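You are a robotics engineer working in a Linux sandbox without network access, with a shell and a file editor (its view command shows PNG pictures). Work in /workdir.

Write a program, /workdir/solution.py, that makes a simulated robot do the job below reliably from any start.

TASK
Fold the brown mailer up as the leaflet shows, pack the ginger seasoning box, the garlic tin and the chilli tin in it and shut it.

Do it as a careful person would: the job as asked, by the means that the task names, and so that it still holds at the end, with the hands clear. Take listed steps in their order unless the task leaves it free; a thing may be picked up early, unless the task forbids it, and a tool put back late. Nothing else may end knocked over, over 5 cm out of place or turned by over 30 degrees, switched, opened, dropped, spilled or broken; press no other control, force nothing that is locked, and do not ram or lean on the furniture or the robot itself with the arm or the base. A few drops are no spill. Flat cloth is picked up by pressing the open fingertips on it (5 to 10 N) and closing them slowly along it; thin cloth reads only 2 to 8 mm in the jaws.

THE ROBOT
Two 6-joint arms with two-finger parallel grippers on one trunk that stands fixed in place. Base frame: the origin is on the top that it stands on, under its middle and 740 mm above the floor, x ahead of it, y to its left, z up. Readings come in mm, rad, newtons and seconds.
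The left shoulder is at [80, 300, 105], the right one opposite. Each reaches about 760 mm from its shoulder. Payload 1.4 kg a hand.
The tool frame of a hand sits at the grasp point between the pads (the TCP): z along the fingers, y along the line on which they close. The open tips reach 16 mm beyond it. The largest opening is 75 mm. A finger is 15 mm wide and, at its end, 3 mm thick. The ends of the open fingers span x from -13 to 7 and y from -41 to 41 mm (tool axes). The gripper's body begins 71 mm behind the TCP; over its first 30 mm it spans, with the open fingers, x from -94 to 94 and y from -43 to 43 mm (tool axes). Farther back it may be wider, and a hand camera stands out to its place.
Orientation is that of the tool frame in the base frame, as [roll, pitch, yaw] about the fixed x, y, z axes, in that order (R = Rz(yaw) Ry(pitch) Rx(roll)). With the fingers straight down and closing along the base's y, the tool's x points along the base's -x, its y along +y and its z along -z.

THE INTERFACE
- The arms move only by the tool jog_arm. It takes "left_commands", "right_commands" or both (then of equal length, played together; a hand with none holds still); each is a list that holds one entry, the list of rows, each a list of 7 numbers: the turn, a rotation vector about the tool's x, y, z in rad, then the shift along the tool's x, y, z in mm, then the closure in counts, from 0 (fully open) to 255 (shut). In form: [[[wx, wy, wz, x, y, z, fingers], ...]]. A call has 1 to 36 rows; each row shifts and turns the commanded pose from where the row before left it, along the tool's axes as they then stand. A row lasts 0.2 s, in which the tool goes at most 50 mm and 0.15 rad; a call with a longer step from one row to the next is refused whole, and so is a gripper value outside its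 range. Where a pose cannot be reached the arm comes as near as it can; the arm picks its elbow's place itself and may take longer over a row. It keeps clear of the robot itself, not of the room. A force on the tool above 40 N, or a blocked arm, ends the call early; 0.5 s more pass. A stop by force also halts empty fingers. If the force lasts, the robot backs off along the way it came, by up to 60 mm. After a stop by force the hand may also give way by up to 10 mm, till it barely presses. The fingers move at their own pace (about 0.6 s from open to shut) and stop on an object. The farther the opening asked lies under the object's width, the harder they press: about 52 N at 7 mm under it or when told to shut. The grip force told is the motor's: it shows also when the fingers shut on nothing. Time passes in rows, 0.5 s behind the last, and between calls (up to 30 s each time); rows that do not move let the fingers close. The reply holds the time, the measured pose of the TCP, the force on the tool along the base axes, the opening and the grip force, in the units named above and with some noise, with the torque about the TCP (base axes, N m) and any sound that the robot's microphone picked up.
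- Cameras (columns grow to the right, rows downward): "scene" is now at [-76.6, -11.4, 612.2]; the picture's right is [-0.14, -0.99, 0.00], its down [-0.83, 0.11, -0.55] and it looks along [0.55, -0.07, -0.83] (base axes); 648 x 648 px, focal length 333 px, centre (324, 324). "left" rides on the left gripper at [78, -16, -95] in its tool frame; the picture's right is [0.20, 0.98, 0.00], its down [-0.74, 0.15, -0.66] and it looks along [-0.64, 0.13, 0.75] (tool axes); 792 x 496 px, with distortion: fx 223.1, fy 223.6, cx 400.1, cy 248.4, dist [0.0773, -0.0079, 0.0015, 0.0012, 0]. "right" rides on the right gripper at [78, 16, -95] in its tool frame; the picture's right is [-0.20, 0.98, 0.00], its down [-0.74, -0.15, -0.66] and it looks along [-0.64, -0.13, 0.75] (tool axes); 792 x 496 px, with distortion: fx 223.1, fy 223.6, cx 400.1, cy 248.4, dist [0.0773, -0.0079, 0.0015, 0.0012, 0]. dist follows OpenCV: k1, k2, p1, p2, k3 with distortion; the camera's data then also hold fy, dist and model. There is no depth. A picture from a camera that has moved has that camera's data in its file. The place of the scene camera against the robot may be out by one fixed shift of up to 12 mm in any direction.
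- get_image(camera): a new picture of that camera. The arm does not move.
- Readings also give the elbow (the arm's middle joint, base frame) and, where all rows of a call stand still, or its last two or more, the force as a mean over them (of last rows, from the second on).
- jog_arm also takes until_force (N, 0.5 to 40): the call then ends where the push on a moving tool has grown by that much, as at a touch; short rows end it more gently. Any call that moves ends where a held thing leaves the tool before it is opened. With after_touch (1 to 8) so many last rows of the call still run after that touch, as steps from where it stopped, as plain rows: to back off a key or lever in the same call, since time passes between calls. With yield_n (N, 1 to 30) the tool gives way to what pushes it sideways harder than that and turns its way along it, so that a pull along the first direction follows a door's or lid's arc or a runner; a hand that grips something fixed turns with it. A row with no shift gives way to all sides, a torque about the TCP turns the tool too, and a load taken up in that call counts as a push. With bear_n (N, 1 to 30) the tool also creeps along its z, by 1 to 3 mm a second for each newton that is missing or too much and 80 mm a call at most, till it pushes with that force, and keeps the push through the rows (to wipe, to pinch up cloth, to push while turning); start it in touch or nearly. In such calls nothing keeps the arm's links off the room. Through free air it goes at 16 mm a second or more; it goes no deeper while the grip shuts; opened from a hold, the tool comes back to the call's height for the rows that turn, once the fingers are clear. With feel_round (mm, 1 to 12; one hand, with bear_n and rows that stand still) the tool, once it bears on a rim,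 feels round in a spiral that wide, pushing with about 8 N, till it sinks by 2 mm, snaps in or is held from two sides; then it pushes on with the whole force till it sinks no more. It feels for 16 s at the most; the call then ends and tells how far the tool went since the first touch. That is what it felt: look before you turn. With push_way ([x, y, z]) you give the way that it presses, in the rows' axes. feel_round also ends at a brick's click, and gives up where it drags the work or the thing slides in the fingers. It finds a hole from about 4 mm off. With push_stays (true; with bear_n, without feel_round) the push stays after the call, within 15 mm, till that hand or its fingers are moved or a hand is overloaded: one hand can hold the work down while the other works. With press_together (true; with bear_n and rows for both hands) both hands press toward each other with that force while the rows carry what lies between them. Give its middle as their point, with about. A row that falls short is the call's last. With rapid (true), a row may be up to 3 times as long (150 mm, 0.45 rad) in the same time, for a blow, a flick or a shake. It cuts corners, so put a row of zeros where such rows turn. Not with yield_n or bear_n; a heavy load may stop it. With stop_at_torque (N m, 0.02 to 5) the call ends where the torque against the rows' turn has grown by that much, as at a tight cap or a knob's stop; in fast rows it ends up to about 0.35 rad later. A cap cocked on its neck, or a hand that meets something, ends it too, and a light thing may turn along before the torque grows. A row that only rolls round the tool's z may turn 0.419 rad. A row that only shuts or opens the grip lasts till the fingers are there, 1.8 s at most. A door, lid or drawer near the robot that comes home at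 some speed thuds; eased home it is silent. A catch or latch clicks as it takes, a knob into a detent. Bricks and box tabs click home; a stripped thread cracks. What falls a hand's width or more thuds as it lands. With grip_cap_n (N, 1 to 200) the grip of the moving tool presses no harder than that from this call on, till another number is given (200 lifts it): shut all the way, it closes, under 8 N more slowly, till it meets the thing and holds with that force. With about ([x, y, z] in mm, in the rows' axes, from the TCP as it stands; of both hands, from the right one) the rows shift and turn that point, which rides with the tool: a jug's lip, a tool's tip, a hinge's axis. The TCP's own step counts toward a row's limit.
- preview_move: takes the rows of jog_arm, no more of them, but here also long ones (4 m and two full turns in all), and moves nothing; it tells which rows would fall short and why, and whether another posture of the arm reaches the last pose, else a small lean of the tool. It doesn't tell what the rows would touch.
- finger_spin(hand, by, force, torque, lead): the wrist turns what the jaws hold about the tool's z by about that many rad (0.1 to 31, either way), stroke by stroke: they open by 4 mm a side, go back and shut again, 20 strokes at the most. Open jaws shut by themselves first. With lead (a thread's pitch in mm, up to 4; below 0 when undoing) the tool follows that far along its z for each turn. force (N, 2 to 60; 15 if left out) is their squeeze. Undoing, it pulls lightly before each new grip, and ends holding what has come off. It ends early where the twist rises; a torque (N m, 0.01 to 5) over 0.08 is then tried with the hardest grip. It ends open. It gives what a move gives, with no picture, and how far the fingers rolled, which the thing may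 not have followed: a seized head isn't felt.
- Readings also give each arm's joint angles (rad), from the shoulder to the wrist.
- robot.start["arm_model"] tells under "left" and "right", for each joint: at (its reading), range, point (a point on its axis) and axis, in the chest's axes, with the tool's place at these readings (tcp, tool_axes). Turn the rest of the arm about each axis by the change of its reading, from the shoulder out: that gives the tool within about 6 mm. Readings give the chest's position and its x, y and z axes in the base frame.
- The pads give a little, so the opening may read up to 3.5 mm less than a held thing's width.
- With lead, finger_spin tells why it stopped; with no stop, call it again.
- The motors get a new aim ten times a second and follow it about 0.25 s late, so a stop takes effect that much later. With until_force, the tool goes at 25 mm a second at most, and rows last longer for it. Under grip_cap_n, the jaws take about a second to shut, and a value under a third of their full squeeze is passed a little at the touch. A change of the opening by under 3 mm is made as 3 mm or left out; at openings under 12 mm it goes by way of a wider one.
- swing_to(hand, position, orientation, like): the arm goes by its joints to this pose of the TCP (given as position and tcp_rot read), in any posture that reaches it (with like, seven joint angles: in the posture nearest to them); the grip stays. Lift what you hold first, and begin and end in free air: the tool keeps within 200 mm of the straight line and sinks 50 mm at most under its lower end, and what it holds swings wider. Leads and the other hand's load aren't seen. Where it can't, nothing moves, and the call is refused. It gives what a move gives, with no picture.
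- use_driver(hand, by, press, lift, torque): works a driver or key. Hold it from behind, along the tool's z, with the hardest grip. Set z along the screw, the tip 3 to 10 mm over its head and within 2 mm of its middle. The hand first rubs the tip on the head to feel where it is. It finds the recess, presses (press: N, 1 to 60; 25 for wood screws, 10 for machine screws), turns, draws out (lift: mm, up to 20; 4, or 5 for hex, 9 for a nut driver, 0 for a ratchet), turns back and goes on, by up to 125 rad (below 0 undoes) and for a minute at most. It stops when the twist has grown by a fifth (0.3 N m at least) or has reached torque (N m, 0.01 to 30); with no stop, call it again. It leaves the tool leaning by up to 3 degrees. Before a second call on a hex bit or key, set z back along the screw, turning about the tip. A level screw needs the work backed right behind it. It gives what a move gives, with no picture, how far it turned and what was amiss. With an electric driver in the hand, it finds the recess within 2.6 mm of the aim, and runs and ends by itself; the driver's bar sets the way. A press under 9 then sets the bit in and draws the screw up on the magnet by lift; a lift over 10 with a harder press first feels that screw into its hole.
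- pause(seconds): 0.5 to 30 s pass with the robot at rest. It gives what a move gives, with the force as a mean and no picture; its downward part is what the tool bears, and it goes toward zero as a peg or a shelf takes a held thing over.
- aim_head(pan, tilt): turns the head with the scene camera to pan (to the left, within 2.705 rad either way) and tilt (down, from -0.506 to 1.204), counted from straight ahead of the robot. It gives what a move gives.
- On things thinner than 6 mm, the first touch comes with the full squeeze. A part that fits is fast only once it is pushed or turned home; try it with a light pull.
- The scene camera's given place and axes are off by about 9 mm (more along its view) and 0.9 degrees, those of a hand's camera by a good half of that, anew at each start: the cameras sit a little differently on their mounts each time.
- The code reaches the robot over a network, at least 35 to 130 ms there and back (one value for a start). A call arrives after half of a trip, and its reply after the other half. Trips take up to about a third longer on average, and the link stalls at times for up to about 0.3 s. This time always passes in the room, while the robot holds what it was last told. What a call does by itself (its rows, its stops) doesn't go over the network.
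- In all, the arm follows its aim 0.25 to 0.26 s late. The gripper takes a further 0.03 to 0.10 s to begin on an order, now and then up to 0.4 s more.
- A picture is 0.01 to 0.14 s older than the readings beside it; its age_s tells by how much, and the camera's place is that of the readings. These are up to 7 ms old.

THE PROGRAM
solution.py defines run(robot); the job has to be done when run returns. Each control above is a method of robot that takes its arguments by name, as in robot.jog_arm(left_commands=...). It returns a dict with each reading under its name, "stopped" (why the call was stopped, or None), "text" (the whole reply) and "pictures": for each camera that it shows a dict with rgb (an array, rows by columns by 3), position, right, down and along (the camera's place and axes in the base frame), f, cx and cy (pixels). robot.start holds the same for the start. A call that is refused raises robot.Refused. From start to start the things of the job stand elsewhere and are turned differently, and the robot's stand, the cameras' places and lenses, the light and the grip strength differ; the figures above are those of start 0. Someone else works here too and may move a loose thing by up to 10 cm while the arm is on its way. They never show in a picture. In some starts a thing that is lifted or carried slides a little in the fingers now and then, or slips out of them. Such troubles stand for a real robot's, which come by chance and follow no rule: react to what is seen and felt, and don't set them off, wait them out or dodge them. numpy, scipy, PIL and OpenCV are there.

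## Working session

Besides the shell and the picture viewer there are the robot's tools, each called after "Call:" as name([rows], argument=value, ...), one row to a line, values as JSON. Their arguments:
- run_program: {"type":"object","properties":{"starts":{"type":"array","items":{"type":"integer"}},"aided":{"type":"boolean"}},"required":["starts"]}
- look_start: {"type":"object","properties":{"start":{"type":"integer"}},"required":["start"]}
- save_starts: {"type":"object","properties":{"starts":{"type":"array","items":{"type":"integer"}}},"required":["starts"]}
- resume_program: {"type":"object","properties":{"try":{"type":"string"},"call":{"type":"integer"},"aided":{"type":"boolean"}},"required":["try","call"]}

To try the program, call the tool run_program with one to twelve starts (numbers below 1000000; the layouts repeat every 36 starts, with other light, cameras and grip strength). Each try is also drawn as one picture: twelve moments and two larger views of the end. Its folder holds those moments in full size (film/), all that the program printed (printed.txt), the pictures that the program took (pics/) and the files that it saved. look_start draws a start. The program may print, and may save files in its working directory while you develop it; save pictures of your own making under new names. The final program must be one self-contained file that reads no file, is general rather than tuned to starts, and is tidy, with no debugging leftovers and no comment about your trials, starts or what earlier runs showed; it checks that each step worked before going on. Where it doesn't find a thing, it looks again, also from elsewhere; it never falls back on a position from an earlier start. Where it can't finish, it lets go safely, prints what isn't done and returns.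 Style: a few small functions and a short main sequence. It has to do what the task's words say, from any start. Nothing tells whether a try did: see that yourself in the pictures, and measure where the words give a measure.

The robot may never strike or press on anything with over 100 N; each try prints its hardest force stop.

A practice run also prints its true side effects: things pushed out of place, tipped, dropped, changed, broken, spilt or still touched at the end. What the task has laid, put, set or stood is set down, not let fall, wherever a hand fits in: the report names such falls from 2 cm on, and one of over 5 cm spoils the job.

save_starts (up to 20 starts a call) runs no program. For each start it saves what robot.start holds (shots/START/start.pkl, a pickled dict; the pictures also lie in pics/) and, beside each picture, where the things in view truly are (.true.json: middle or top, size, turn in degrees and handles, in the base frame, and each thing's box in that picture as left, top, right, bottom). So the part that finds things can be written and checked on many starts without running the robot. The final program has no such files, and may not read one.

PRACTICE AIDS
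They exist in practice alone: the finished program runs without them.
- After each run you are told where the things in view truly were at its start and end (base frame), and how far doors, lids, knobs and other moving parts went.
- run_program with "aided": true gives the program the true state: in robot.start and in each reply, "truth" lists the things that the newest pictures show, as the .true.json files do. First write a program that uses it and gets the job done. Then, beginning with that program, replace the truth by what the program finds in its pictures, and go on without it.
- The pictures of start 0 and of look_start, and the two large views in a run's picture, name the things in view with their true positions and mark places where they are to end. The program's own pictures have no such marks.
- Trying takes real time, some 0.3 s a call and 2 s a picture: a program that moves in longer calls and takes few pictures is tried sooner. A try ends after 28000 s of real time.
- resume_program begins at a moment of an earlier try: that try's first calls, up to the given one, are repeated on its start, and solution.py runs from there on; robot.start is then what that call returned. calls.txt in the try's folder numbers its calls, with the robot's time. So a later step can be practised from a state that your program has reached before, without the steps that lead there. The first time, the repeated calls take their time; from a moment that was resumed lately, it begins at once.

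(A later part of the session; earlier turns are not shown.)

```bash
cd /workdir; cat src/a_geometry.py src/b_arm.py src/c_box.py
```

```text
"""Folds a roll-end mailer from its flat blank, packs three goods in it and shuts it."""
import cv2
import numpy as np
from scipy.ndimage import map_coordinates
from scipy.spatial.transform import Rotation

# ---------------------------------------------------------------- geometry

X, Y, Z = np.eye(3)
HANDS = ('left', 'right')
SIDE = {'left': 1, 'right': -1}
OTHER = {'left': 'right', 'right': 'left'}


class Failed(Exception):
    """A step did not work and the job cannot go on."""


def vec(*a):
    return np.array(a, float)


def unit(v):
    return v / (np.linalg.norm(v, axis=-1, keepdims=True) + 1e-12)


def rot(v):
    return cv2.Rodrigues(np.asarray(v, float))[0]


def turn(axis, degrees):
    return rot(axis * np.radians(degrees))


def log(R):
    return Rotation.from_matrix(R).as_rotvec()


def heading(degrees):
    return turn(Z, degrees)[:, 0]


def frame(z, x):
    """Tool axes with the fingers along z and the camera side toward x."""
    z = unit(z)
    y = unit(np.cross(z, x))
    return np.column_stack([np.cross(y, z), y, z])


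def solve(residuals, x, scales, robust=slice(None)):
    """Gauss-Newton steps; residuals beyond the scale of a step count for little."""
    for scale in scales:
        r = residuals(x)
        J = np.stack([(residuals(x + d * 1e-3) - r) / 1e-3 for d in np.eye(len(x))], 1)
        w = np.ones(len(r))
        w[robust] = 1 / (1 + (r[robust] / scale) ** 2)
        x = x - np.linalg.solve(J.T @ (J * w[:, None]), J.T @ (w * r))
    return x


# ---------------------------------------------------------------- the arms

Q_LOW = vec(-2.58, -1.535, 0.035, -1.535, 0.035, -2.059)
Q_HIGH = vec(3.01, 2.059, 3.054, 1.535, 3.106, 2.059)
WRIST = vec(-44, 0, -166.3)
UPPER, FORE, FORE_BEND, LINK = 264.0, np.hypot(245, 60), np.arctan2(60, 245), 74.0
FRICTION = np.radians([0.12, 0.2, 0.15, 0.45, 0.55, 0.55])
STIFFNESS = vec(250, 330, 330, 16, 15, 9) * 1000
SAG = 0.2
# Expected size of an arm's errors: joint zeros (deg), tool place at the start (mm), camera mount (mm, deg).
ARM_ERROR = vec(0.8, 0.8, 0.8, 4, 4, 4, 2.5, 2.5, 2.5, 4, 4, 4, 0.6, 0.6, 0.6)


def base_of(hand):
    return vec(60, 300 * SIDE[hand], 105)


def ik(hand, p, R):
    """Joint angles for a tool pose, and the least room to a limit (rad; below 0: out of reach)."""
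    w = p + R @ WRIST - base_of(hand)
    yaw = np.arctan2(w[1], w[0])
    out, across = vec(np.cos(yaw), np.sin(yaw), 0), vec(-np.sin(yaw), np.cos(yaw), 0)
    z = R[:, 2]
    pitch = np.arctan2(-z[2], z @ out)
    link = out * np.cos(pitch) - Z * np.sin(pitch)
    a, b = (w - LINK * link) @ out - 20, (w - LINK * link)[2]
    r = np.hypot(a, b)
    bend = np.arccos(np.clip((r * r - UPPER ** 2 - FORE ** 2) / (2 * UPPER * FORE), -1, 1))
    q2 = np.arctan2(a, b) - np.arctan2(FORE * np.sin(bend), UPPER + FORE * np.cos(bend))
    q3 = bend + FORE_BEND
    q4 = (pitch - q2 - q3 + 1.5 * np.pi) % (2 * np.pi) - np.pi
    x0 = np.cross(across, link)
    roll = np.arctan2(R[:, 0] @ np.cross(z, x0), R[:, 0] @ x0)
    s = -SIDE[hand]
    q = vec(s * yaw, q2, q3, q4, np.pi / 2 - s * np.arcsin(np.clip(z @ across, -1, 1)), s * roll)
    return q, min((q - Q_LOW).min(), (Q_HIGH - q).min(), (UPPER + FORE - 8 - r) / 50)


def fk(hand, q):
    """Tool pose for joint angles, and the places of shoulder, elbow and the two wrist joints."""
    s = -SIDE[hand]
    R = rot(Z * s * q[0])
    shoulder = base_of(hand) + R @ X * 20
    R = R @ rot(Y * q[1])
    elbow = shoulder + R @ Z * UPPER
    R = R @ rot(Y * (q[2] - np.pi / 2))
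    pitch = elbow + R @ vec(245, 0, 60)
    R = R @ rot(Y * q[3])
    wrist = pitch + R @ X * LINK
    R = R @ rot(-Z * s * (q[4] - np.pi / 2)) @ rot(X * s * q[5]) @ rot(Y * np.pi / 2)
    return wrist - R @ WRIST, R, (shoulder, elbow, pitch, wrist)


class Arm:
    """One arm: its readings, what it was last told, and how its true pose differs from the readings."""

    def __init__(self, hand, start):
        self.hand = hand
        self.read(start)
        self.first = self.q
        self.set_error(np.zeros(15))
        self.forget_aim()
        self.opening = 75.0 if self.gap > 73 else self.gap
        picture = start['pictures'][hand]
        p, R = self.told
        self.mount = (R.T @ (vec(*picture['position']) - p),
                      np.array([picture[k] for k in ('right', 'down', 'along')]) @ R)

    def read(self, reply):
        self.gap = reply[self.hand + '_finger_gap']
        self.force = vec(*reply[self.hand + '_wrist_force'])
        self.reading = (vec(*reply[self.hand + '_position']),
                        Rotation.from_euler('xyz', reply[self.hand + '_tcp_rot']).as_matrix())
        self.q = ik(self.hand, *self.reading)[0]

    def set_error(self, error):
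        self.error = error
        self.zero = np.radians(error[:6])
        self.shift = (fk(self.hand, self.first)[0] - fk(self.hand, self.first + self.zero)[0]
                      + error[6:9] - 2.5 * Z)

    def forget_aim(self):
        self.told, self.aim = self.reading, self.q
        self.lead, self.trim = np.zeros(6), np.zeros(6)

    def pose(self, q=None):
        p, R, _ = fk(self.hand, (self.q if q is None else q) + self.zero)
        return p + self.shift, R

    @property
    def goal(self):
        return (*self.pose(self.aim), self.opening)

    def joints(self, p, R):
        q, room = ik(self.hand, p - self.shift, R)
        q = q - self.zero
        return q, min((q - Q_LOW).min(), (Q_HIGH - q).min(), room + 0.1)

    def pressing(self, goal, force, point):
        """What to ask of the soft joints so that the hand stays at a goal while it pushes at a point."""
        p, R, opening = goal
        q, lever = self.joints(p, R)[0], R.T @ (point - p)
        moved = np.array([a + A @ lever for a, A in map(self.pose, q + 1e-4 * np.eye(6))])
        p, R = self.pose(q + (moved - point) @ force * 1e4 / STIFFNESS)
        return p + SAG * force[2] * Z, R, opening

    def camera_in_tool(self):
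        return self.mount[0] + self.error[9:12], self.mount[1] @ rot(np.radians(self.error[12:]))

    def camera(self, q=None):
        """Place of the hand camera and its axes (rows: right, down, along)."""
        (p, R), (place, axes) = self.pose(q), self.camera_in_tool()
        return p + R @ place, axes @ R.T

    def row(self, q, opening):
        """The jog row to the joint angles q, led by the friction of each joint."""
        self.lead = np.clip(self.lead + 4 * (q - self.aim), -FRICTION, FRICTION)
        (p0, R0), (p, R, _) = self.told, fk(self.hand, q + self.lead + self.trim)
        spin, shift = log(R0.T @ R), R0.T @ (p - p0)
        step = np.r_[spin, shift] / max(1, np.linalg.norm(spin) / 0.148, np.linalg.norm(shift) / 49)
        self.told, self.aim, self.opening = (p0 + R0 @ step[3:], R0 @ rot(step[:3])), q, opening
        return [*map(float, step), int(round(np.clip(255 * (1 - opening / 75), 0, 255)))]

    def balls(self):
        """Spheres (middle, radius) that hold the arm down to the gripper's body."""
        shoulder, elbow, pitch, wrist = fk(self.hand, self.q)[2]
        p, R = self.pose()
        chain = [shoulder * vec(1, 1, 0), shoulder, elbow, pitch, wrist, p + R @ vec(-44, 0, -75)]
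        return [(a + (b - a) * s, 48) for a, b in zip(chain, chain[1:]) for s in np.linspace(0, 1, 9)]


# ---------------------------------------------------------------- the mailer
# Flat coordinates in mm: u toward the front wall, v along it, origin in the middle of the base.

CARD = 3.0


def mirrored(half):
    return half + [(u, -v) for u, v in half[::-1]]


def make_panels():
    """Each panel as (parent, point on its crease, way from the crease to its free edge, outline)."""
    panels = {
        'base': (None, (0, 0), (1, 0), mirrored([(56.5, 98.3), (-56.5, 98.3)])),
        'front': ('base', (56.5, 0), (1, 0),
                  mirrored([(110, 3), (113, 8), (120, 10), (120, 96.3), (56.5, 96.3)])),
        'back': ('base', (-56.5, 0), (-1, 0), mirrored([(-56.5, 96.3), (-119.5, 96.3)])),
        'lid': ('back', (-119.5, 0), (-1, 0), mirrored([(-119.5, 87.4), (-230, 87.4)])),
        'tuck': ('lid', (-230, 0), (-1, 0), mirrored([(-230, 82.7), (-264, 82.7), (-280, 78), (-287, 63)])),
    }
    ear = [(59.6, 95), (118, 95), (116.3, 123), (102, 148.2), (62.5, 148.2), (59.6, 146)]
    wing = [(-122.7, 87.4), (-128.5, 106), (-136, 116), (-152.4, 130.8), (-170, 141.7), (-204.6, 141.7),
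            (-224, 87.4)]
    edge = [(51, 230.4), (41.7, 230.4), (39.7, 233.1), (19.9, 233.1), (17.9, 230.4)]
    for s, name in ((1, '+'), (-1, '-')):
        parts = {
            'front ear': ('front', 95, ear),
            'back ear': ('back', 95, [(-u, v) for u, v in ear]),
            'outer': ('base', 98.3, [(58.1, 98.3), (58.1, 161.3), (-58.1, 161.3), (-58.1, 98.3)]),
            'top': ('outer' + name, 161.3, [(54.2, 161.3), (54.2, 168.2), (-54.2, 168.2), (-54.2, 161.3)]),
            'inner': ('top' + name, 168.2,
                      [(54.2, 168.2)] + edge + [(-u, v) for u, v in edge[::-1]] + [(-54.2, 168.2)]),
            'wing': ('lid', 87.4, wing)}
        for part, (parent, crease, outline) in parts.items():
            panels[part + name] = (parent, (0, s * crease), (0, s), [(u, s * v) for u, v in outline])
    return {name: (parent, vec(*point, CARD / 2), vec(*way, 0), np.array(outline, float))
            for name, (parent, point, way, outline) in panels.items()}


PANELS = make_panels()
NAMES = list(PANELS)
SLOTS = [np.array([(u - 11.8, v - 2.6), (u + 11.8, v - 2.6), (u + 11.8, v + 2.6), (u - 11.8, v + 2.6)])
         for u in (-29.9, 29.9) for v in (-92.4, 92.4)]


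def panel_map():
    """The index of the panel at each mm of the flat blank, from (-300, -250) on; -1 where there is none."""
    labels = np.full((450, 500), -1, np.int32)
    for label, outline in [*enumerate(p[3] for p in PANELS.values()), *((-1, slot) for slot in SLOTS)]:
        cv2.fillPoly(labels, [np.int32((outline[:, ::-1] + (250, 300)) * 16)], label, shift=4)
    return labels


def edge_points():
    """Points along all edges: place, tangent, outward normal, panel, and whether the edge is a crease."""
    rows = []
    for index, outline, hole in [*((i, p[3], 1) for i, p in enumerate(PANELS.values())),
                                 *((0, slot, -1) for slot in SLOTS)]:
        _, point, way, _ = PANELS[NAMES[index]]
        ahead = np.roll(outline, -1, 0)
        sense = hole * np.sign(np.sum(outline[:, 0] * ahead[:, 1] - outline[:, 1] * ahead[:, 0]))
        for a, b in zip(outline, ahead):
            length = np.linalg.norm(b - a)
            t = (b - a) / max(length, 1e-6)
            n = sense * vec(t[1], -t[0])
            count = int(length / (5 if hole > 0 else 3))
            for s in (np.arange(count) + 0.5) / max(count, 1):
                p = a + (b - a) * s
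                crease = index > 0 and abs((p - point[:2]) @ way[:2]) < 0.1
                child = hole > 0 and any(parent == NAMES[index] and abs((p - q[:2]) @ w[:2]) < 2
                                         for parent, q, w, _ in PANELS.values())
                if not child:
                    rows.append([*p, CARD / 2, *t, 0, *n, 0, index, crease])
    rows = np.array(rows)
    return rows[:, :3], rows[:, 3:6], rows[:, 6:9], rows[:, 9].astype(int), rows[:, 10] > 0


LABELS = panel_map()
EDGE_PLACE, EDGE_TANGENT, EDGE_NORMAL, EDGE_PANEL, EDGE_CREASE = edge_points()


class Box:
    """The mailer's state: x, y, heading of its front and the angle of each crease (mm, degrees)."""

    def __init__(self, x, y, front):
        self.state = np.r_[x, y, front, np.zeros(len(NAMES) - 1)]

    def __getitem__(self, name):
        return self.state[2 + NAMES.index(name)]

    def __setitem__(self, name, angle):
        self.state[2 + NAMES.index(name)] = angle

    @property
    def middle(self):
        return vec(*self.state[:2], 0)

    def bent(self, angles):
        """A copy with some creases at other angles."""
        other = Box(0, 0, 0)
        other.state = self.state.copy()
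        for name, angle in angles.items():
            other[name] = angle
        return other

    def at(self, u, v, z, panel='base'):
        """Where a point of the flat blank now is; z is 0 on a panel's outer face."""
        R, t = (part[NAMES.index(panel)] for part in panel_poses(self.state))
        return t + R @ vec(u, v, z)

    def way(self, u, v, z, panel='base'):
        return unit(self.at(u, v, z, panel) - self.at(0, 0, 0, panel))


def panel_poses(state):
    """Rotation and shift of each panel from flat coordinates into the base frame."""
    Rs, ts = [turn(Z, state[2])], [vec(*state[:2], 0)]
    for (parent, point, way, _), angle in zip(list(PANELS.values())[1:], state[3:]):
        i, R = NAMES.index(parent), turn(vec(way[1], -way[0], 0), angle)
        Rs.append(Rs[i] @ R)
        ts.append(ts[i] + Rs[i] @ (point - R @ point))
    return np.array(Rs), np.array(ts)


def card_along(poses, origin, points, skip):
    """For rays from origin through points, the share of the way at which they first meet card."""
    Rs, ts = poses
    o = np.einsum('pji,pj->pi', Rs, origin - ts)
    d = np.einsum('pji,nj->npi', Rs, points - origin)
    s = (CARD / 2 - o[:, 2]) / np.where(abs(d[..., 2]) < 1e-9, 1e-9, d[..., 2])
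    cell = np.clip(o[:, :2] + d[..., :2] * s[..., None] + (300.5, 250.5), 0, (449, 499)).astype(int)
    index = np.arange(len(Rs))
    hit = (LABELS[cell[..., 0], cell[..., 1]] == index) & (s > 0) & (index != skip[:, None])
    return np.where(hit, s, np.inf).min(1)
```

```bash
cd /workdir; cat src/d_view.py src/e_rig.py
```

```text
# ---------------------------------------------------------------- seeing

FINGER = np.array([(8, -1, 18), (8, 5, 18), (-15, -1, 10), (9, 1, -70), (9, 28, -70), (9, 27, -50),
                   (-70, 1, -55), (-70, 27, -55)], float)
BODY = np.array([(x, y, z) for x in (-90, 8) for y in (-50, 50) for z in (-110, -60)], float)
MAST = [(vec(-z / 4, 0, z), 55 if z < 40 else 30) for z in range(0, 400, 25)]


class View:
    """A picture with its camera's pose, and a mask of what the robot itself hides in it."""

    def __init__(self, picture, place, axes, arms=()):
        self.rgb, self.place, self.axes = picture['rgb'], place, axes
        self.f = vec(picture['f'], picture.get('fy', picture['f']))
        self.centre = vec(picture['cx'], picture['cy'])
        self.lens = picture.get('dist', np.zeros(5))
        smooth = cv2.GaussianBlur(self.rgb.astype(np.float32), (0, 0), 0.7)
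        self.light = np.log(smooth.sum(2) + 30)
        brown = smooth[..., 0] - smooth[..., 2]
        self.brown = brown / max(np.percentile(brown, 95), 25)
        self.hidden = np.zeros(self.rgb.shape[:2], np.uint8)
        self.hide(MAST + [ball for arm in arms for ball in arm.balls()], arms)

    def project(self, points, place=None, axes=None):
        local = (points - (self.place if place is None else place)) @ (self.axes if axes is None else axes).T
        x, y = (local[..., i] / np.maximum(local[..., 2], 1e-3) for i in (0, 1))
        k1, k2, p1, p2, _ = self.lens
        r2 = np.minimum(x * x + y * y, 5.0)
        k = 1 + k1 * r2 + k2 * r2 * r2
        return np.stack([x * k + 2 * p1 * x * y + p2 * (r2 + 2 * x * x),
                         y * k + p1 * (r2 + 2 * y * y) + 2 * p2 * x * y], -1).clip(-9, 9) * self.f + self.centre

    def hide(self, balls, arms):
        shapes = [middle + radius * unit(np.array([(x, y, z) for x in (-1, 0, 1) for y in (-1, 0, 1)
                                                   for z in (-1, 0, 1)], float))
                  for middle, radius in balls if np.linalg.norm(middle - self.place) > 150]
        for arm in arms:
            p, R = arm.pose()
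            shapes += [p + part @ R.T for part in
                       (BODY, *((FINGER + Y * arm.gap / 2) * (1, s, 1) for s in (1, -1)))]
        for corners in shapes:
            if ((corners - self.place) @ self.axes[2]).min() > 5:
                cv2.fillConvexPoly(self.hidden, cv2.convexHull(np.int32(self.project(corners))), 1)
        self.hidden = cv2.dilate(self.hidden, np.ones((7, 7)))

    def shows(self, points, pixels):
        inside = ((pixels > 3) & (pixels < vec(*self.hidden.shape[::-1]) - 4)).all(-1)
        return (inside & ((points - self.place) @ self.axes[2] > 20)
                & (self.sample(self.hidden, pixels, 0) == 0))

    @staticmethod
    def sample(image, pixels, order=1):
        return map_coordinates(image, [pixels[..., 1], pixels[..., 0]], order=order, mode='nearest')


def outline(view, state, chosen=slice(None)):
    """The box's visible edges in a view: panel, flat place, pixel, outward normal, and card behind or not."""
    poses = Rs, ts = panel_poses(state)
    panel, crease = EDGE_PANEL[chosen], EDGE_CREASE[chosen]
    R = Rs[panel]
    place, tangent, normal = (np.einsum('nij,nj->ni', R, a[chosen])
                              for a in (EDGE_PLACE, EDGE_TANGENT, EDGE_NORMAL))
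    place += ts[panel]
    sight = unit(view.place - place)
    facing, side = (sight * R[:, :, 2]).sum(1), (sight * normal).sum(1)
    flat = EDGE_PLACE[chosen] - Z * (CARD / 2 * np.sign(facing * side))[:, None]
    edge = np.einsum('nij,nj->ni', R, flat) + ts[panel]
    across = unit(np.cross(tangent, sight))
    across *= np.sign((across * normal).sum(1, keepdims=True) + 1e-9)
    pixel = view.project(edge)
    along = unit(view.project(edge + 0.5 * tangent) - pixel)[:, ::-1] * (1, -1)
    along *= np.sign(((view.project(edge + 0.5 * across) - pixel) * along).sum(1, keepdims=True) + 1e-9)
    distance = np.linalg.norm(view.place - place, axis=1)
    beyond = card_along(poses, view.place, edge + 2.5 * across, panel)
    seen = (view.shows(edge, pixel) & ((card_along(poses, view.place, edge - across, panel) - 1) * distance > -4)
            & (abs(beyond - 1) * distance > 6) & (abs((tangent * sight).sum(1)) < 0.95)
            & (~crease | (state[2 + panel] > 30)))
    return panel[seen], flat[seen], pixel[seen], along[seen], np.isfinite(beyond)[seen]


def edge_strength(view, pixel, normal, on_card, reach):
    """How much the picture looks like an edge of the card at each step along the normals."""
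    steps = np.arange(-reach - 1, reach + 1.01, 0.5)
    at = pixel[:, None] + steps[:, None] * normal[:, None]
    brown, light = view.sample(view.brown, at), view.sample(view.light, at)
    strength = np.where(on_card[:, None], 2 * abs(light[:, :-4] - light[:, 4:]), brown[:, :-4] - brown[:, 4:])
    return steps[2:-2], strength * (view.sample(view.hidden, at[:, 2:-2], 0) == 0)


def match_edges(view, state, reach):
    """Visible edge points with the pixel at which the picture shows them, and how many were looked for."""
    panel, flat, pixel, normal, on_card = outline(view, state)
    steps, strength = edge_strength(view, pixel, normal, on_card, reach)
    best = np.clip((strength * np.exp(-0.8 * (steps / reach) ** 2)).argmax(1), 1, len(steps) - 2)
    a, b, c = (strength[np.arange(len(best)), best + k] for k in (-1, 0, 1))
    offset = steps[best] + 0.5 * np.clip(0.5 * (a - c) / (a - 2 * b + c - 1e-6), -1, 1)
    found = b > 0.12
    return panel[found], flat[found], (pixel + offset[:, None] * normal)[found], normal[found], len(found)


def fit(views, state, spread, camera_spread, reaches):
    """Fits the box's state and each camera's pose to the edges in the views.

    The spreads tell how far each may be off. Gives the state and the share of edge points that match."""
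    free = np.flatnonzero(spread)
    poses = [(view.place, view.axes) for view in views]
    scale = np.r_[spread[free], np.tile(np.repeat(camera_spread, 3), len(views))]
    x, start = np.zeros(len(scale)), state.copy()

    def unpack(x):
        now = start.copy()
        now[free] += x[:len(free)]
        return now, [(place + d[:3], axes @ rot(np.radians(d[3:])))
                     for (place, axes), d in zip(poses, x[len(free):].reshape(-1, 6))]

    def residuals(x):
        now, cameras = unpack(x)
        Rs, ts = panel_poses(now)
        return np.concatenate([x / scale] + [
            0.5 * ((view.project(np.einsum('nij,nj->ni', Rs[panel], flat) + ts[panel], *camera) - pixel)
                   * normal).sum(1)
            for view, camera, (panel, flat, pixel, normal, _) in zip(views, cameras, matches)])

    for reach in reaches:
        matches = [match_edges(view, state, reach) for view in views]
        x = solve(residuals, x, (reach / 4, max(reach / 12, 0.3)), slice(len(x), None))
        state, cameras = unpack(x)
        for view, camera in zip(views, cameras):
            view.place, view.axes = camera
    good = np.sum(abs(residuals(x)[len(x):]) < 0.6)
    return state, good / max(sum(m[4] for m in matches), 1), good


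def table_map(view, height, step=5.0):
    """The picture laid on a level plane: the points, their colours and whether each is in sight."""
    x, y = np.meshgrid(np.arange(-200, 620, step), np.arange(-700, 760, step), indexing='ij')
    points = np.dstack([x, y, 0 * x + height])
    pixels = view.project(points)
    colours = cv2.remap(view.rgb, *np.float32(pixels).transpose(2, 0, 1), cv2.INTER_LINEAR)
    return points, np.float32(colours), view.shows(points, pixels)


def warmth(colours):
    return (colours[..., 0] - colours[..., 2]) / (colours.sum(-1) + 20)


def best_placing(evidence, points, shape, headings):
    """Lays a shape (a square mask about its origin) over a map: best score, place and heading."""
    found, middle = [], (len(shape) - 1) / 2
    for degrees in headings:
        turned = cv2.warpAffine(shape, cv2.getRotationMatrix2D((middle, middle), degrees, 1), shape.shape)
        ring = cv2.dilate(turned, np.ones((9, 9))) - turned
        kernel = turned / turned.sum() - ring / ring.sum()
        score = cv2.filter2D(evidence, -1, kernel, borderType=cv2.BORDER_CONSTANT)
        found.append((score.max(), *points.reshape(-1, 3)[score.argmax(), :2], degrees))
    return max(found)


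def find_blank(view):
    """The flat blank in a picture of the scene camera, or None."""
    points, colours, seen = table_map(view, CARD)
    warm = warmth(colours)
    warm -= np.median(warm[seen & (abs(points[..., 0] - 150) < 150)].clip(max=np.percentile(warm[seen], 40)))
    shape = np.float32(np.pad(LABELS >= 0, ((25, 176), (75, 76)))[::5, ::5])
    evidence = np.float32((np.clip(warm / 0.15, 0, 1) - 0.5) * seen)
    _, *placing = best_placing(evidence, points, shape, range(-180, 180, 4))
    box = Box(*placing)
    box.state, share, _ = fit([view], box.state, np.r_[60, 60, 20, np.zeros(16)], (9, 0.9), (10, 6, 4, 3))
    return box if share > 0.6 else None


def find_table_edge(view):
    """The x of the table's front edge, where its grey gives way to the warmer floor."""
    points, colours, seen = table_map(view, 0, 2.0)
    warm = np.where(seen & (abs(points[..., 1] + 30) < 420), warmth(colours), np.nan)
    rows = np.flatnonzero(abs(points[:, 0, 0] - 400) < 130)
    steps = [np.nanmedian(warm[i + 1:i + 6].mean(0) - warm[i - 5:i].mean(0)) for i in rows]
    return points[rows[np.nanargmax(steps)], 0, 0]


# ---------------------------------------------------------------- moving

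TIP = 16.0
OPEN, SHUT = 75.0, 0.0


def lean(toward, degrees, camera):
    """Tool axes: fingers down with the camera on the given side, then leant to point toward a way."""
    return turn(unit(np.cross(toward, Z)), degrees) @ frame(-Z, camera)


def tip_at(point, R, opening, finger=0):
    """The goal that puts one fingertip (+1, -1: on that side of the tool's y; 0: their middle) at a point."""
    return point - R @ vec(0, finger * opening / 2, TIP), R, opening


class Rig:
    """The robot, moved in true poses."""

    def __init__(self, robot):
        self.robot = robot
        self.arms = {hand: Arm(hand, robot.start) for hand in HANDS}
        self.sightings = []

    def take(self, reply):
        for arm in self.arms.values():
            arm.read(reply)
        return reply

    def play(self, plans, hold=0, **options):
        """Runs each hand's list of (joint angles, opening). Gives why it ended early, or None."""
        count = max(map(len, plans.values())) + hold
        for first in range(0, count, 36):
            rows = {hand + '_commands': [[self.arms[hand].row(*plan[min(i, len(plan) - 1)])
                                          for i in range(first, min(first + 36, count))]]
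                    for hand, plan in plans.items()}
            reply = self.take(self.robot.jog_arm(**rows, **options))
            if reply['stopped'] or 'out of reach' in reply['text']:
                for hand in plans:
                    self.arms[hand].forget_aim()
                return reply['stopped'] or 'out of reach'
        return None

    def move(self, paths, pace=30, **options):
        """Takes each hand through its goals (place, axes, opening) in straight lines, pace mm to a row."""
        plans = {hand: [] for hand in paths}
        last = {hand: self.arms[hand].goal for hand in paths}
        for goals in zip(*paths.values()):
            steps = {hand: (p - last[hand][0], log(last[hand][1].T @ R), opening - last[hand][2])
                     for hand, (p, R, opening) in zip(paths, goals)}
            count = 1 + int(max(max(np.linalg.norm(shift), 330 * np.linalg.norm(spin), abs(change) / 2)
                                for shift, spin, change in steps.values()) / pace)
            for hand, (shift, spin, change) in steps.items():
                p, R, opening = last[hand]
                for s in np.arange(1, count + 1) / count:
                    q, room = self.arms[hand].joints(p + shift * s, R @ rot(spin * s))
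                    if room < 0:
                        raise Failed(f'the {hand} arm cannot reach {np.round(p + shift * s)}')
                    plans[hand].append((q, opening + change * s))
            last = dict(zip(paths, goals))
        return self.play(plans, **options)

    def swing(self, goals, floor=60):
        """Takes each hand to its goal by its joints, with the tool no lower than floor on the way."""
        plans = {}
        for hand, (p, R, opening) in goals.items():
            arm = self.arms[hand]
            q, room = arm.joints(p, R)
            if room < 0:
                raise Failed(f'the {hand} arm cannot reach {np.round(p)}')
            arm.trim = arm.trim / 2
            low = min(floor, p[2], arm.goal[0][2])
            plans[hand], last = [], arm.goal
            fine = [arm.pose(arm.aim + (q - arm.aim) * s) for s in np.linspace(0, 1, 150)]
            for place, axes in fine:
                place[2] = max(place[2], low)
            for (place, axes), (ahead, then) in zip(fine, fine[1:]):
                if np.linalg.norm(ahead - last[0]) > 40 or np.linalg.norm(log(then.T @ last[1])) > 0.115:
                    plans[hand].append((arm.joints(place, axes)[0], opening))
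                    last = place, axes
            plans[hand].append((q, opening))
        return self.play(plans, hold=1)

    def reach(self, hand, goals, tolerance, pace=30):
        """Moves a hand through free air, and pushes its joints the last bit to their aim."""
        arm = self.arms[hand]
        self.move({hand: goals}, pace, hold=2)
        for _ in range(3):
            (p, R), (aim, axes, _) = arm.pose(), arm.goal
            if np.linalg.norm(p - aim + TIP * (R - axes)[:, 2]) < tolerance:
                break
            arm.trim = np.clip(arm.trim + 0.8 * (arm.aim - arm.q), -0.03, 0.03)
            self.play({hand: [(arm.aim, arm.opening)]}, hold=1)

    def view(self, camera):
        picture = self.robot.get_image(camera=camera)['pictures'][camera]
        if camera in HANDS:
            return View(picture, *self.arms[camera].camera(), self.arms.values())
        axes = np.array([picture[k] for k in ('right', 'down', 'along')])
        return View(picture, vec(*picture['position']), axes, self.arms.values())

    def aim_head(self, point):
        self.take(self.robot.aim_head(pan=float(np.arctan2(point[1], point[0] + 100)), tilt=float(
            np.clip(np.arctan2(610, np.hypot(point[0] + 80, point[1])), 0, 1.2))))

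    def park(self, *hands):
        self.swing({hand: (vec(300, 300 * SIDE[hand], 300), lean(X, 45, -X), OPEN) for hand in hands}, 150)


# ---------------------------------------------------------------- calibrating

def survey_poses(arm, box, count):
    """Poses with widely differing wrist angles from which the hand camera sees the blank."""
    random, found = np.random.default_rng(0), []
    for _ in range(4000):
        p = box.middle + random.uniform((-90, -160, 80), (120, 160, 190))
        R = lean(heading(random.uniform(0, 360)), random.uniform(0, 48), heading(random.uniform(0, 360)))
        q, room = arm.joints(p, R)
        place, axes = arm.camera(q)
        wrist = p + R @ WRIST
        if (room > 0.2 and q[1] > -0.2 and axes[2, 2] < -0.5 and wrist[1] * SIDE[arm.hand] > -60
                and min(np.hypot(*point[:2]) for point in (p, place, wrist)) > 160
                and np.hypot(*(wrist - base_of(arm.hand))[:2]) > 170
                and np.linalg.norm(place - axes[2] * place[2] / axes[2, 2] - box.middle) < 110):
            found.append((q, (p, R, OPEN)))
    chosen = found[:1]
    while found and len(chosen) < count:
        chosen.append(max(found, key=lambda a: min(np.linalg.norm(a[0] - b[0]) for b in chosen)))
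    return [goal for _, goal in sorted(chosen, key=lambda a: a[0][5])]


def adjust(rig, box):
    """Fits both arms' errors and the blank's place to where the hand cameras found themselves."""
    places = 1 + max(sighting[0] for sighting in rig.sightings)

    def residuals(x):
        for arm, error in zip(rig.arms.values(), x[:30].reshape(2, 15)):
            arm.set_error(error)
        parts = [x[:30] / np.tile(ARM_ERROR, 2)]
        for index, hand, q, state, place, axes in rig.sightings:
            shift = x[30 + 3 * index:][:3]
            middle, R = vec(*state[:2], 0), turn(Z, shift[2])
            p, A = rig.arms[hand].camera(q)
            parts += [(middle + R @ (place - middle) + vec(*shift[:2], 0) - p) / 0.9,
                      np.degrees(log(A.T @ axes @ R.T)) / 0.3]
        return np.concatenate(parts + [x[30:] / 50])

    x = solve(residuals, np.zeros(30 + 3 * places), (100, 10, 4, 2, 2), slice(30, None))
    box.state[:3] = rig.sightings[-1][3][:3] + x[-3:]
    return np.median(abs(residuals(x)[30:]))


def calibrate(rig, box, hands, count=7):
    """Looks at the flat blank from several poses of each hand, to learn the arms' errors and its place."""
    index = 1 + max((sighting[0] for sighting in rig.sightings), default=-1)
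    for hand in hands:
        before = len(rig.sightings)
        for goal in survey_poses(rig.arms[hand], box, count):
            rig.swing({hand: goal}, 80)
            view = rig.view(hand)
            _, share, matched = fit([view], box.state, np.zeros(19), (20, 5), (30, 25, 15, 15, 8, 4, 2.5))
            if share > 0.6 and matched > 80:
                rig.sightings.append((index, hand, rig.arms[hand].q, box.state.copy(), view.place, view.axes))
        rig.park(hand)
        if len(rig.sightings) < before + count // 2:
            raise Failed(f'the {hand} camera does not see the blank well enough')
    return adjust(rig, box)
```

```bash
cd /workdir; cat src/f_skills.py src/z_dev.py spy.py; cat solution.py
```

```text
# ---------------------------------------------------------------- handling
# At the folding place the front wall faces the robot, so v grows toward the right hand.

WALL = 63.5
SIGN = {'left': '-', 'right': '+'}


def backed(goal, by, way=None):
    """The same goal, drawn back along the fingers (or shifted along a way)."""
    p, R, opening = goal
    return p + by * (-R[:, 2] if way is None else way), R, opening


def room_for(arm, goals):
    return min(arm.joints(p, R)[1] for p, R, _ in goals)


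def corner(R):
    """How far the middle of a leaning fingertip lies above its lower corner."""
    return 7 * abs(R[2, 0]) * Z


def outward(box, hand, degrees=0):
    """The level way from the box to a hand's side, or turned from there toward the front."""
    a = np.radians(degrees)
    return box.way(np.sin(a), -SIDE[hand] * np.cos(a), 0)


def stand_by(rig, box, *hands):
    """Takes hands to the side, where they are clear of the box and their cameras see it."""
    goals = {}
    for hand in hands:
        out = outward(box, hand, 45)
        place = vec(max(box.middle[0] - 40, 240), SIDE[hand] * max(270 + SIDE[hand] * box.middle[1], 250), 170)
        goals[hand] = place, lean(-out, 10, out), OPEN
    rig.swing(goals, 120)


def hold(rig, hand, box, u, v, tilt, opening=SHUT, swivel=0):
    """Presses the base down with the fingertips, the hand leaning off to its own side."""
    arm, out = rig.arms[hand], outward(box, hand, swivel)
    R, point = lean(-out, tilt, out), box.at(u, -SIDE[hand] * v, CARD)
    goal = tip_at(point + corner(R), R, opening)
    rig.swing({hand: backed(backed(goal, 60), 60, Z)})
    rig.reach(hand, [backed(goal, 50, Z), backed(goal, 5, Z)], 3)
    rig.move({hand: [goal, arm.pressing(goal, -18 * Z, point)]}, 5)
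    return goal


def let_go(rig, hand, goal):
    rig.move({hand: [backed(goal, 3, Z)]}, 8)
    rig.move({hand: [backed(goal, 50, Z), backed(backed(goal, 70), 70, Z)]})


def lever(rig, hand, box, panel, along, R, lean_in):
    """One fingertip presses into the crease, the other shuts on the flap's edge, and the hand leans in."""
    arm, (_, point, flat, _) = rig.arms[hand], PANELS[panel]
    way = box.way(*flat)
    pivot = box.at(*(point - 2 * flat)[:2] + along * abs(flat[1::-1]), CARD)
    inner = -np.sign(R[:, 1] @ way)

    def on_pivot(angle, opening, up=0):
        return tip_at(pivot + corner(R) + up * Z, turn(np.cross(way, Z), angle) @ R, opening, inner)

    def pressing(angle, gap, opening):
        return *arm.pressing(on_pivot(angle, gap), -18 * Z, pivot)[:2], opening

    wide = min(WALL * np.cos(np.radians(box[panel])) + 10, OPEN)
    rig.swing({hand: on_pivot(-2, wide, 70)})
    rig.reach(hand, [on_pivot(-2, wide, 4)], 1.5)
    rig.move({hand: [on_pivot(-2, wide), pressing(-2, wide, wide)]}, 5)
    rig.play({hand: [(arm.aim, SHUT)]}, hold=4, grip_cap_n=22)
    gap = arm.gap
    lean_in *= gap > 15
    rig.move({hand: [pressing(a, gap, SHUT) for a in np.linspace(0, lean_in, 6)[1:]]}, 20)
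    arm.opening = wide = min(gap + 12, OPEN)
    rig.move({hand: [on_pivot(lean_in, wide, 3), on_pivot(lean_in / 2, OPEN, 12), on_pivot(0, OPEN, 80)]},
             grip_cap_n=200)


def fold_back(rig, box):
    """The left hand forks the overhanging lid and lifts it; then it grips it and bears the back wall down."""
    arm, inward = rig.arms['left'], box.way(0, 1, 0)

    def fork(back, lid, opening, clear=0, v=-86, push=0, press=0):
        state = box.bent({'back': back, 'lid': lid})
        up, along = state.way(0, 0, 1, 'lid'), state.way(1, 0, 0, 'lid')
        point = state.at(-146, v, -clear, 'lid')
        R = frame(inward + along * np.interp(back, (0, 100), (0, 0.5))
                  + up * np.interp(back, (0, 105, 160), (-0.36, 0, 0.45)), along)
        return arm.pressing(tip_at(point, R, opening, -np.sign(R[:, 1] @ up)), push * up - press * Z, point)

    holder = hold(rig, 'right', box, 25, 25, 45, swivel=45)
    start = box['back']
    rig.swing({'left': backed(fork(start, 0, 70, 14, -185), 60, Z)})
    rig.move({'left': [fork(start, 0, 70, 14, -185), fork(start, 0, 70, 14)]}, 20)
    rig.move({'left': [fork(a, 5, np.interp(a, (0, 100), (70, 20)), push=a / 45)
                       for a in np.linspace(start, 105, 9)]}, 22)
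    rig.move({'left': [fork(112, -12, SHUT, push=3)]}, 5, hold=4, grip_cap_n=25)
    rig.move({'left': [fork(124, -22, SHUT, push=4)]}, 10)
    rig.move({'left': [fork(124, -22, SHUT, push=2.5, press=4)]}, 10)
    let_go(rig, 'right', holder)
    stand_by(rig, box, 'right')
    rig.move({'left': [fork(back, -20, SHUT, push=1.5, press=4) for back in (134, 144)]}, 10, hold=1)
    rig.move({'left': [fork(back, lid, SHUT) for back, lid in ((125, -12), (105, -5), (88, 0))]}, 20)
    rig.move({'left': [fork(88, 0, 50, 25), fork(88, 0, 50, 25, -190)]}, grip_cap_n=200)


def fold_front(rig, box):
    """With the base held, a fingertip pushes the front wall over and bears it down."""
    holder = hold(rig, 'right', box, -25, 62, 32)
    out = outward(box, 'left')
    R = lean(-out, 32, out)

    def on_wall(angle, push=0, press=0):
        state = box.bent({'front': angle})
        point = state.at(108, -50, -3, 'front')
        force = push * state.way(0, 0, 1, 'front') - press * Z
        return rig.arms['left'].pressing(tip_at(point + corner(R), R, SHUT), force, point)

    start = box['front'] - 25
    rig.swing({'left': backed(on_wall(start), 80, Z)})
    rig.move({'left': [on_wall(a, a / 40) for a in np.linspace(start, 138, 8)]}, 18)
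    rig.move({'left': [on_wall(156, 3, 18)]}, 6, hold=1)
    rig.move({'left': [on_wall(a) for a in np.linspace(145, 70, 6)] + [backed(on_wall(70), 80, Z)]})
    let_go(rig, 'right', holder)


def fold_front_ear(rig, box, hand):
    """One finger leads the ear round its crease; then the jaws press it flat on the wall."""
    arm, s, out = rig.arms[hand], -SIDE[hand], outward(box, hand)
    inward, down = box.way(0, 0, 1, 'front'), box.way(-1, 0, 0, 'front')

    def at(n, e, opening, tilt=20):
        R = frame(down - out * np.tan(np.radians(tilt)), out)
        return tip_at(box.at(86, s * (95 + e), n, 'front'), R, opening, np.sign(R[:, 1] @ inward))

    rig.swing({hand: backed(at(-28, 36, SHUT), 60, Z)})
    rig.move({hand: [at(-28, 36, SHUT), at(0, 36, 14), at(24, 27, 38), at(34, 2, 48), at(30, -24, 42),
                     at(16, -32, 22), at(7, -32, 8)]}, 14)
    rig.play({hand: [(arm.aim, SHUT)]}, hold=3)
    rig.move({hand: [at(30, -28, 42), at(42, 0, 56), at(40, 32, 54), backed(at(40, 32, 54), 70, Z)]}, 22)


def fold_back_ear(rig, box, hand):
    """A fingertip sweeps a back ear in and well past square."""
    arm, s, ear = rig.arms[hand], -SIDE[hand], 'back ear' + SIGN[hand]

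    def path(first):
        def on_ear(angle, off=0, push=0):
            state = box.bent({ear: angle, 'back': box['back'] + 6})
            out = outward(box, hand, np.interp(angle, (40, 140), (first, 40)))
            R = lean(-out, 56, np.cross(out, Z) * s)
            point = state.at(-80, s * 137, -6 - off, ear)
            return arm.pressing(tip_at(point, R, SHUT), push * state.way(0, 0, 1, ear), point)

        start = min(box[ear], 90)
        return ([backed(on_ear(start, 18), 70), on_ear(start, 18)]
                + [on_ear(a, push=a / 100) for a in np.linspace(start, 155, 8)]
                + [on_ear(a) for a in (125, 95, 65)] + [backed(on_ear(65), 70)])

    goals = max(map(path, (0, 10, 20, 30)), key=lambda goals: min(room_for(arm, goals), 0.1))
    rig.swing({hand: goals[0]})
    rig.move({hand: goals[1:10]}, 18, hold=1)
    rig.move({hand: goals[10:]})


def hold_ears(rig, box, hand):
    """Takes a side's ears lightly between the jaws and strokes them down, which stands the walls upright."""
    arm, s = rig.arms[hand], -SIDE[hand]
    R = lean(box.way(-1, 0, 0), 45, box.way(1, 0, 0))

    def at(u, v, h, opening):
        return tip_at(box.at(u, s * v, h) + corner(R), R, opening)

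    rig.swing({hand: at(-5, 102, 110, 50)})
    rig.reach(hand, [at(-30, 102, 28, 50)], 2)
    rig.move({hand: [at(-30, 95, 28, SHUT)]}, 10, hold=5, grip_cap_n=12)
    goal = at(-20, 95, CARD, SHUT)
    rig.move({hand: [goal, arm.pressing(goal, -16 * Z, goal[0] + TIP * R[:, 2])]}, 5)
    return at(-20, 95, CARD, 40)


def roll_side(rig, box, hand):
    """A finger gets under a side flap and raises it; the jaws straddle its top and squeeze it home."""
    s, arm = -SIDE[hand], rig.arms[hand]
    out = outward(box, hand)

    def at(v, h, tilt, opening=SHUT, push=(0, 0)):
        R = turn(np.cross(-out, Z), tilt) @ lean(box.way(-1, 0, 0), np.interp(tilt, (0, 45), (20, 0)), box.way(1, 0, 0))
        point = box.at(10, s * v, h)
        goal = tip_at(point + corner(R), R, opening, -np.sign(R[:, 1] @ out))
        return arm.pressing(goal, -push[0] * out - push[1] * Z, point)

    def tips(v, h, outer_v, outer_h, push=(0, 0)):
        return at(v, h, np.degrees(np.arctan2(h - outer_h, outer_v - v)), np.hypot(outer_v - v, h - outer_h), push)

    rig.swing({hand: at(250, 70, 50)})
    rig.reach(hand, [at(250, 7, 50)], 2)
    rig.move({hand: [at(212, 7, 50)]}, 12)
    rig.move({hand: [at(98 + 100 * np.cos(a), 100 * np.sin(a), 50, push=(np.sin(a), 0))
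                     for a in np.radians((12, 25, 38, 50))]
              + [at(135, 90, 45, 60, (1, 0)), tips(74, 90, 122, 45, (2, 0)), tips(68, 86, 100, 50, (3, 0))]}, 15, hold=1)
    rig.move({hand: [tips(56, 70, 100, 48, (2, 2)), tips(56, 50, 100, 44, (1, 2)), tips(72, 30, 100, 30, (0, 2)),
                     tips(89, 24, 100, 24)]}, 8)
    rig.play({hand: [(arm.aim, SHUT)]}, hold=5)
    rig.move({hand: [at(78, 24, 0, 35), at(78, 100, 0, 35)]}, 15)

def I(v): return '('+','.join(str(int(round(x))) for x in v)+')'
"""Development harness: logs every call, keeps pictures with their arm states, checkpoints."""
import os, sys, pickle, time, traceback, copy
import lib
from lib import *
np.set_printoptions(precision=1,suppress=True,linewidth=220)
import re
_m=re.search(r'start(\d+)',os.getcwd()); START=int(_m.group(1)) if _m else -1
def I(v): return '('+','.join(str(int(round(x))) for x in v)+')'
TN={'front wall':'front','back wall':'back','lid':'lid','tuck flap':'tuck'}
for s,n in(('right','+'),('left','-')):
    TN.update({s+' front ear':'front ear'+n,s+' back ear':'back ear'+n,s+' outer wall':'outer'+n,s+' wall top':'top'+n,s+' inner wall':'inner'+n,s+' lid wing':'wing'+n,s+' wing':'wing'+n})
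SH={n:(''.join(w[0] for w in n.rstrip('+-').split()) if 'ear' in n else n.rstrip('+-')[:2])+(n[-1] if n[-1] in '+-' else '') for n in NAMES}
class Spy:
    def __init__(s,robot):
        s.robot=robot; s.start=robot.start; s.Refused=robot.Refused; s.n=0; s.truth={}; s.fresh=set(); s.raw=open('raw.pkl','ab'); s.rig=None; s.clock=0; s.f=open('log.txt','a'); s.note(s.start); s.t0=time.time()
    def note(s,r):
        if r.get('truth') is not None:
            s.fresh={TN.get(t['name'].replace('brown mailer ','')) for t in r['truth']}
            for t in r['truth']: s.truth[t['name'].replace('brown mailer ','')]=t
        s.clock=r.get('clock',s.clock)
    def __getattr__(s,name):
        def call(**k):
            r=getattr(s.robot,name)(**k); s.n+=1; s.note(r)
            pickle.dump((s.n,name,k,{a:b for a,b in r.items() if a!='pictures'},{h:(a.told,a.aim) for h,a in s.rig.arms.items()} if s.rig else None),s.raw); s.raw.flush()
            extra=[l[:150] for l in r['text'].split('\n') if l and not l.startswith(('clock','left_','right_','chest','head pan')) and 'joints allow' not in l and 'stops so far' not in l and 'as much as was asked' not in l and 'picture' not in l.lower()[:40] and not l.startswith('stopped in')]
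            if extra and name!='get_image': s.log('   TEXT',extra)
            return r
        return call
    def log(s,*a): print(*a,file=s.f,flush=True)
    def true_state(s):
        b=s.truth.get('brown mailer'); st=np.zeros(19)
        if b: st[:3]=*b['centre'][:2],b['yaw']-90
        for n,t in s.truth.items():
            if n in TN and 'now' in t: st[2+NAMES.index(TN[n])]=t['now']
        return st
    def ang(s):
        b=s.truth.get('brown mailer')
        if not b: return ''
        return f"T{I(b['centre'])}{(b['yaw']-90)%360:.0f}"+(f" t{b['tilt']}" if b['tilt'] else '')+' '+show(s.true_state(),s.fresh)
def show(st,fresh=NAMES): return ' '.join(f"{SH[n]}{'=' if n in fresh else '?'}{a:.0f}" for n,a in zip(NAMES[1:],st[3:]) if abs(a)>1.4)
class DRig(Rig):
    tag=''; loud=True
    def play(s,plans,**k):
        goal={h:s.arms[h].pose(p[-1][0])[0] for h,p in plans.items()}
        r=Rig.play(s,plans,**k)
        if s.loud or r:
            o=f"#{s.robot.n} {s.tag}"
            for h in plans:
                a=s.arms[h]; p,R=a.pose(); o+=f" {h[0].upper()}{I(p+R[:,2]*TIP)} e{I(p-goal[h])} F{I(a.force)} g{a.gap:.0f}"
            s.robot.log(o,'STOP '+r[:60] if r else '','|',s.robot.ang())
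        return r
    def view(s,camera):
        v=Rig.view(s,camera); os.makedirs('v',exist_ok=True)
        w=copy.copy(v); w.light=w.brown=None; w.rgb=cv2.imencode('.png',v.rgb)[1]; w.hidden=cv2.imencode('.png',v.hidden)[1]
        w.truth=s.robot.true_state(); w.all=dict(s.robot.truth); w.camera=camera; w.tag=s.tag; w.arms=copy.deepcopy(s.arms); w.box=copy.deepcopy(getattr(s,'box',None))
        pickle.dump(w,open(f'v/{s.robot.n:04d}.pkl','wb'))
        return v
    def say(s,*a): s.robot.log(f'#{s.robot.n} t={s.robot.clock:.0f}',*a,'|',s.robot.ang())
    def mark(s,name):
        d={k:v for k,v in s.__dict__.items() if k!='robot'}
        pickle.dump((d,s.robot.n,s.robot.truth),open(f'mark_{name}.pkl','wb')); s.say('MARK',name)
def load_view(f):
    w=pickle.load(open(f,'rb')); hid=cv2.imdecode(w.hidden,0)
    v=View(dict(rgb=cv2.imdecode(w.rgb,1),f=w.f[0],fy=w.f[1],cx=w.centre[0],cy=w.centre[1],dist=w.lens),w.place,w.axes,w.arms.values())
    for k in('truth','all','camera','tag','arms','box'): setattr(v,k,getattr(w,k))
    return v
def begin(robot,mark=None):
    spy=Spy(robot)
    if mark:
        d,n,truth=pickle.load(open(mark,'rb')); rig=DRig.__new__(DRig); rig.__dict__.update(d); rig.robot=spy; spy.n=n; spy.truth={**truth,**spy.truth}
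    else: rig=DRig(spy)
    spy.rig=rig
    return rig
def guarded(f):
    def run(robot):
        try: f(robot)
        except Exception: print(traceback.format_exc()[-700:])
    return run
def draw(view,state,k=1,mask=.0):
    im=(view.rgb*(1-mask*view.hidden[...,None])).astype(np.uint8); im=cv2.resize(im,None,fx=k,fy=k,interpolation=cv2.INTER_CUBIC)
    if state is not None:
        _,_,px,_,oc=outline(view,state)
        for p,o in zip(px,oc): cv2.circle(im,tuple(np.int32(((p+.5)*k-.5)*16).tolist()),14,(0,80,255) if o else (255,0,0),-1,cv2.LINE_AA,4)
    return im
def resume(robot,mark):
    rig=begin(robot,mark)
    for a in rig.arms.values():
        if not hasattr(a,'trim'): a.trim=np.zeros(6)
    if not hasattr(rig,'off'):
        rig.off=rig.box.state[:3]-rig.robot.true_state()[:3]; rig.off[2]=(rig.off[2]+180)%360-180
        if getattr(lib,'DRY',0): rig.off*=0
    if getattr(lib,'DRY',0):
        for h,a in rig.arms.items(): robot.P[h]=[*a.told,a.opening]
    return rig
def sync(rig,box,cam='scene'):
    if cam: rig.view(cam)
    if getattr(lib,'DRY',0): return True
    box.state[:]=rig.robot.true_state(); box.state[:3]+=rig.off; box.state[2]%=360
    return True
def stepwise(rig,pics=()):
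    mv=DRig.move; n=[0]
    def move(paths,pace=30,**k):
        (h,gs),=paths.items()
        for x in gs:
            r=mv(rig,{h:[x]},pace,**k); n[0]+=1
            if n[0] in pics: rig.view('scene')
        return r
    rig.move=move
import sys; sys.path.insert(0,'/workdir')
from spy import *
@guarded
def run(robot):
    rig=resume(robot,f'/workdir/runs/024_start20/mark_front.pkl'); box=rig.box; rig.loud=False; sync(rig,box)
    h='left'; rig.tag='hold'; g=hold(rig,OTHER[h],box,10,30,35); sync(rig,box); rig.mark('held')
    rig.tag='fe'; rig.loud=True; stepwise(rig,(1,2,3,4,5)); fold_front_ear(rig,box,h)
```

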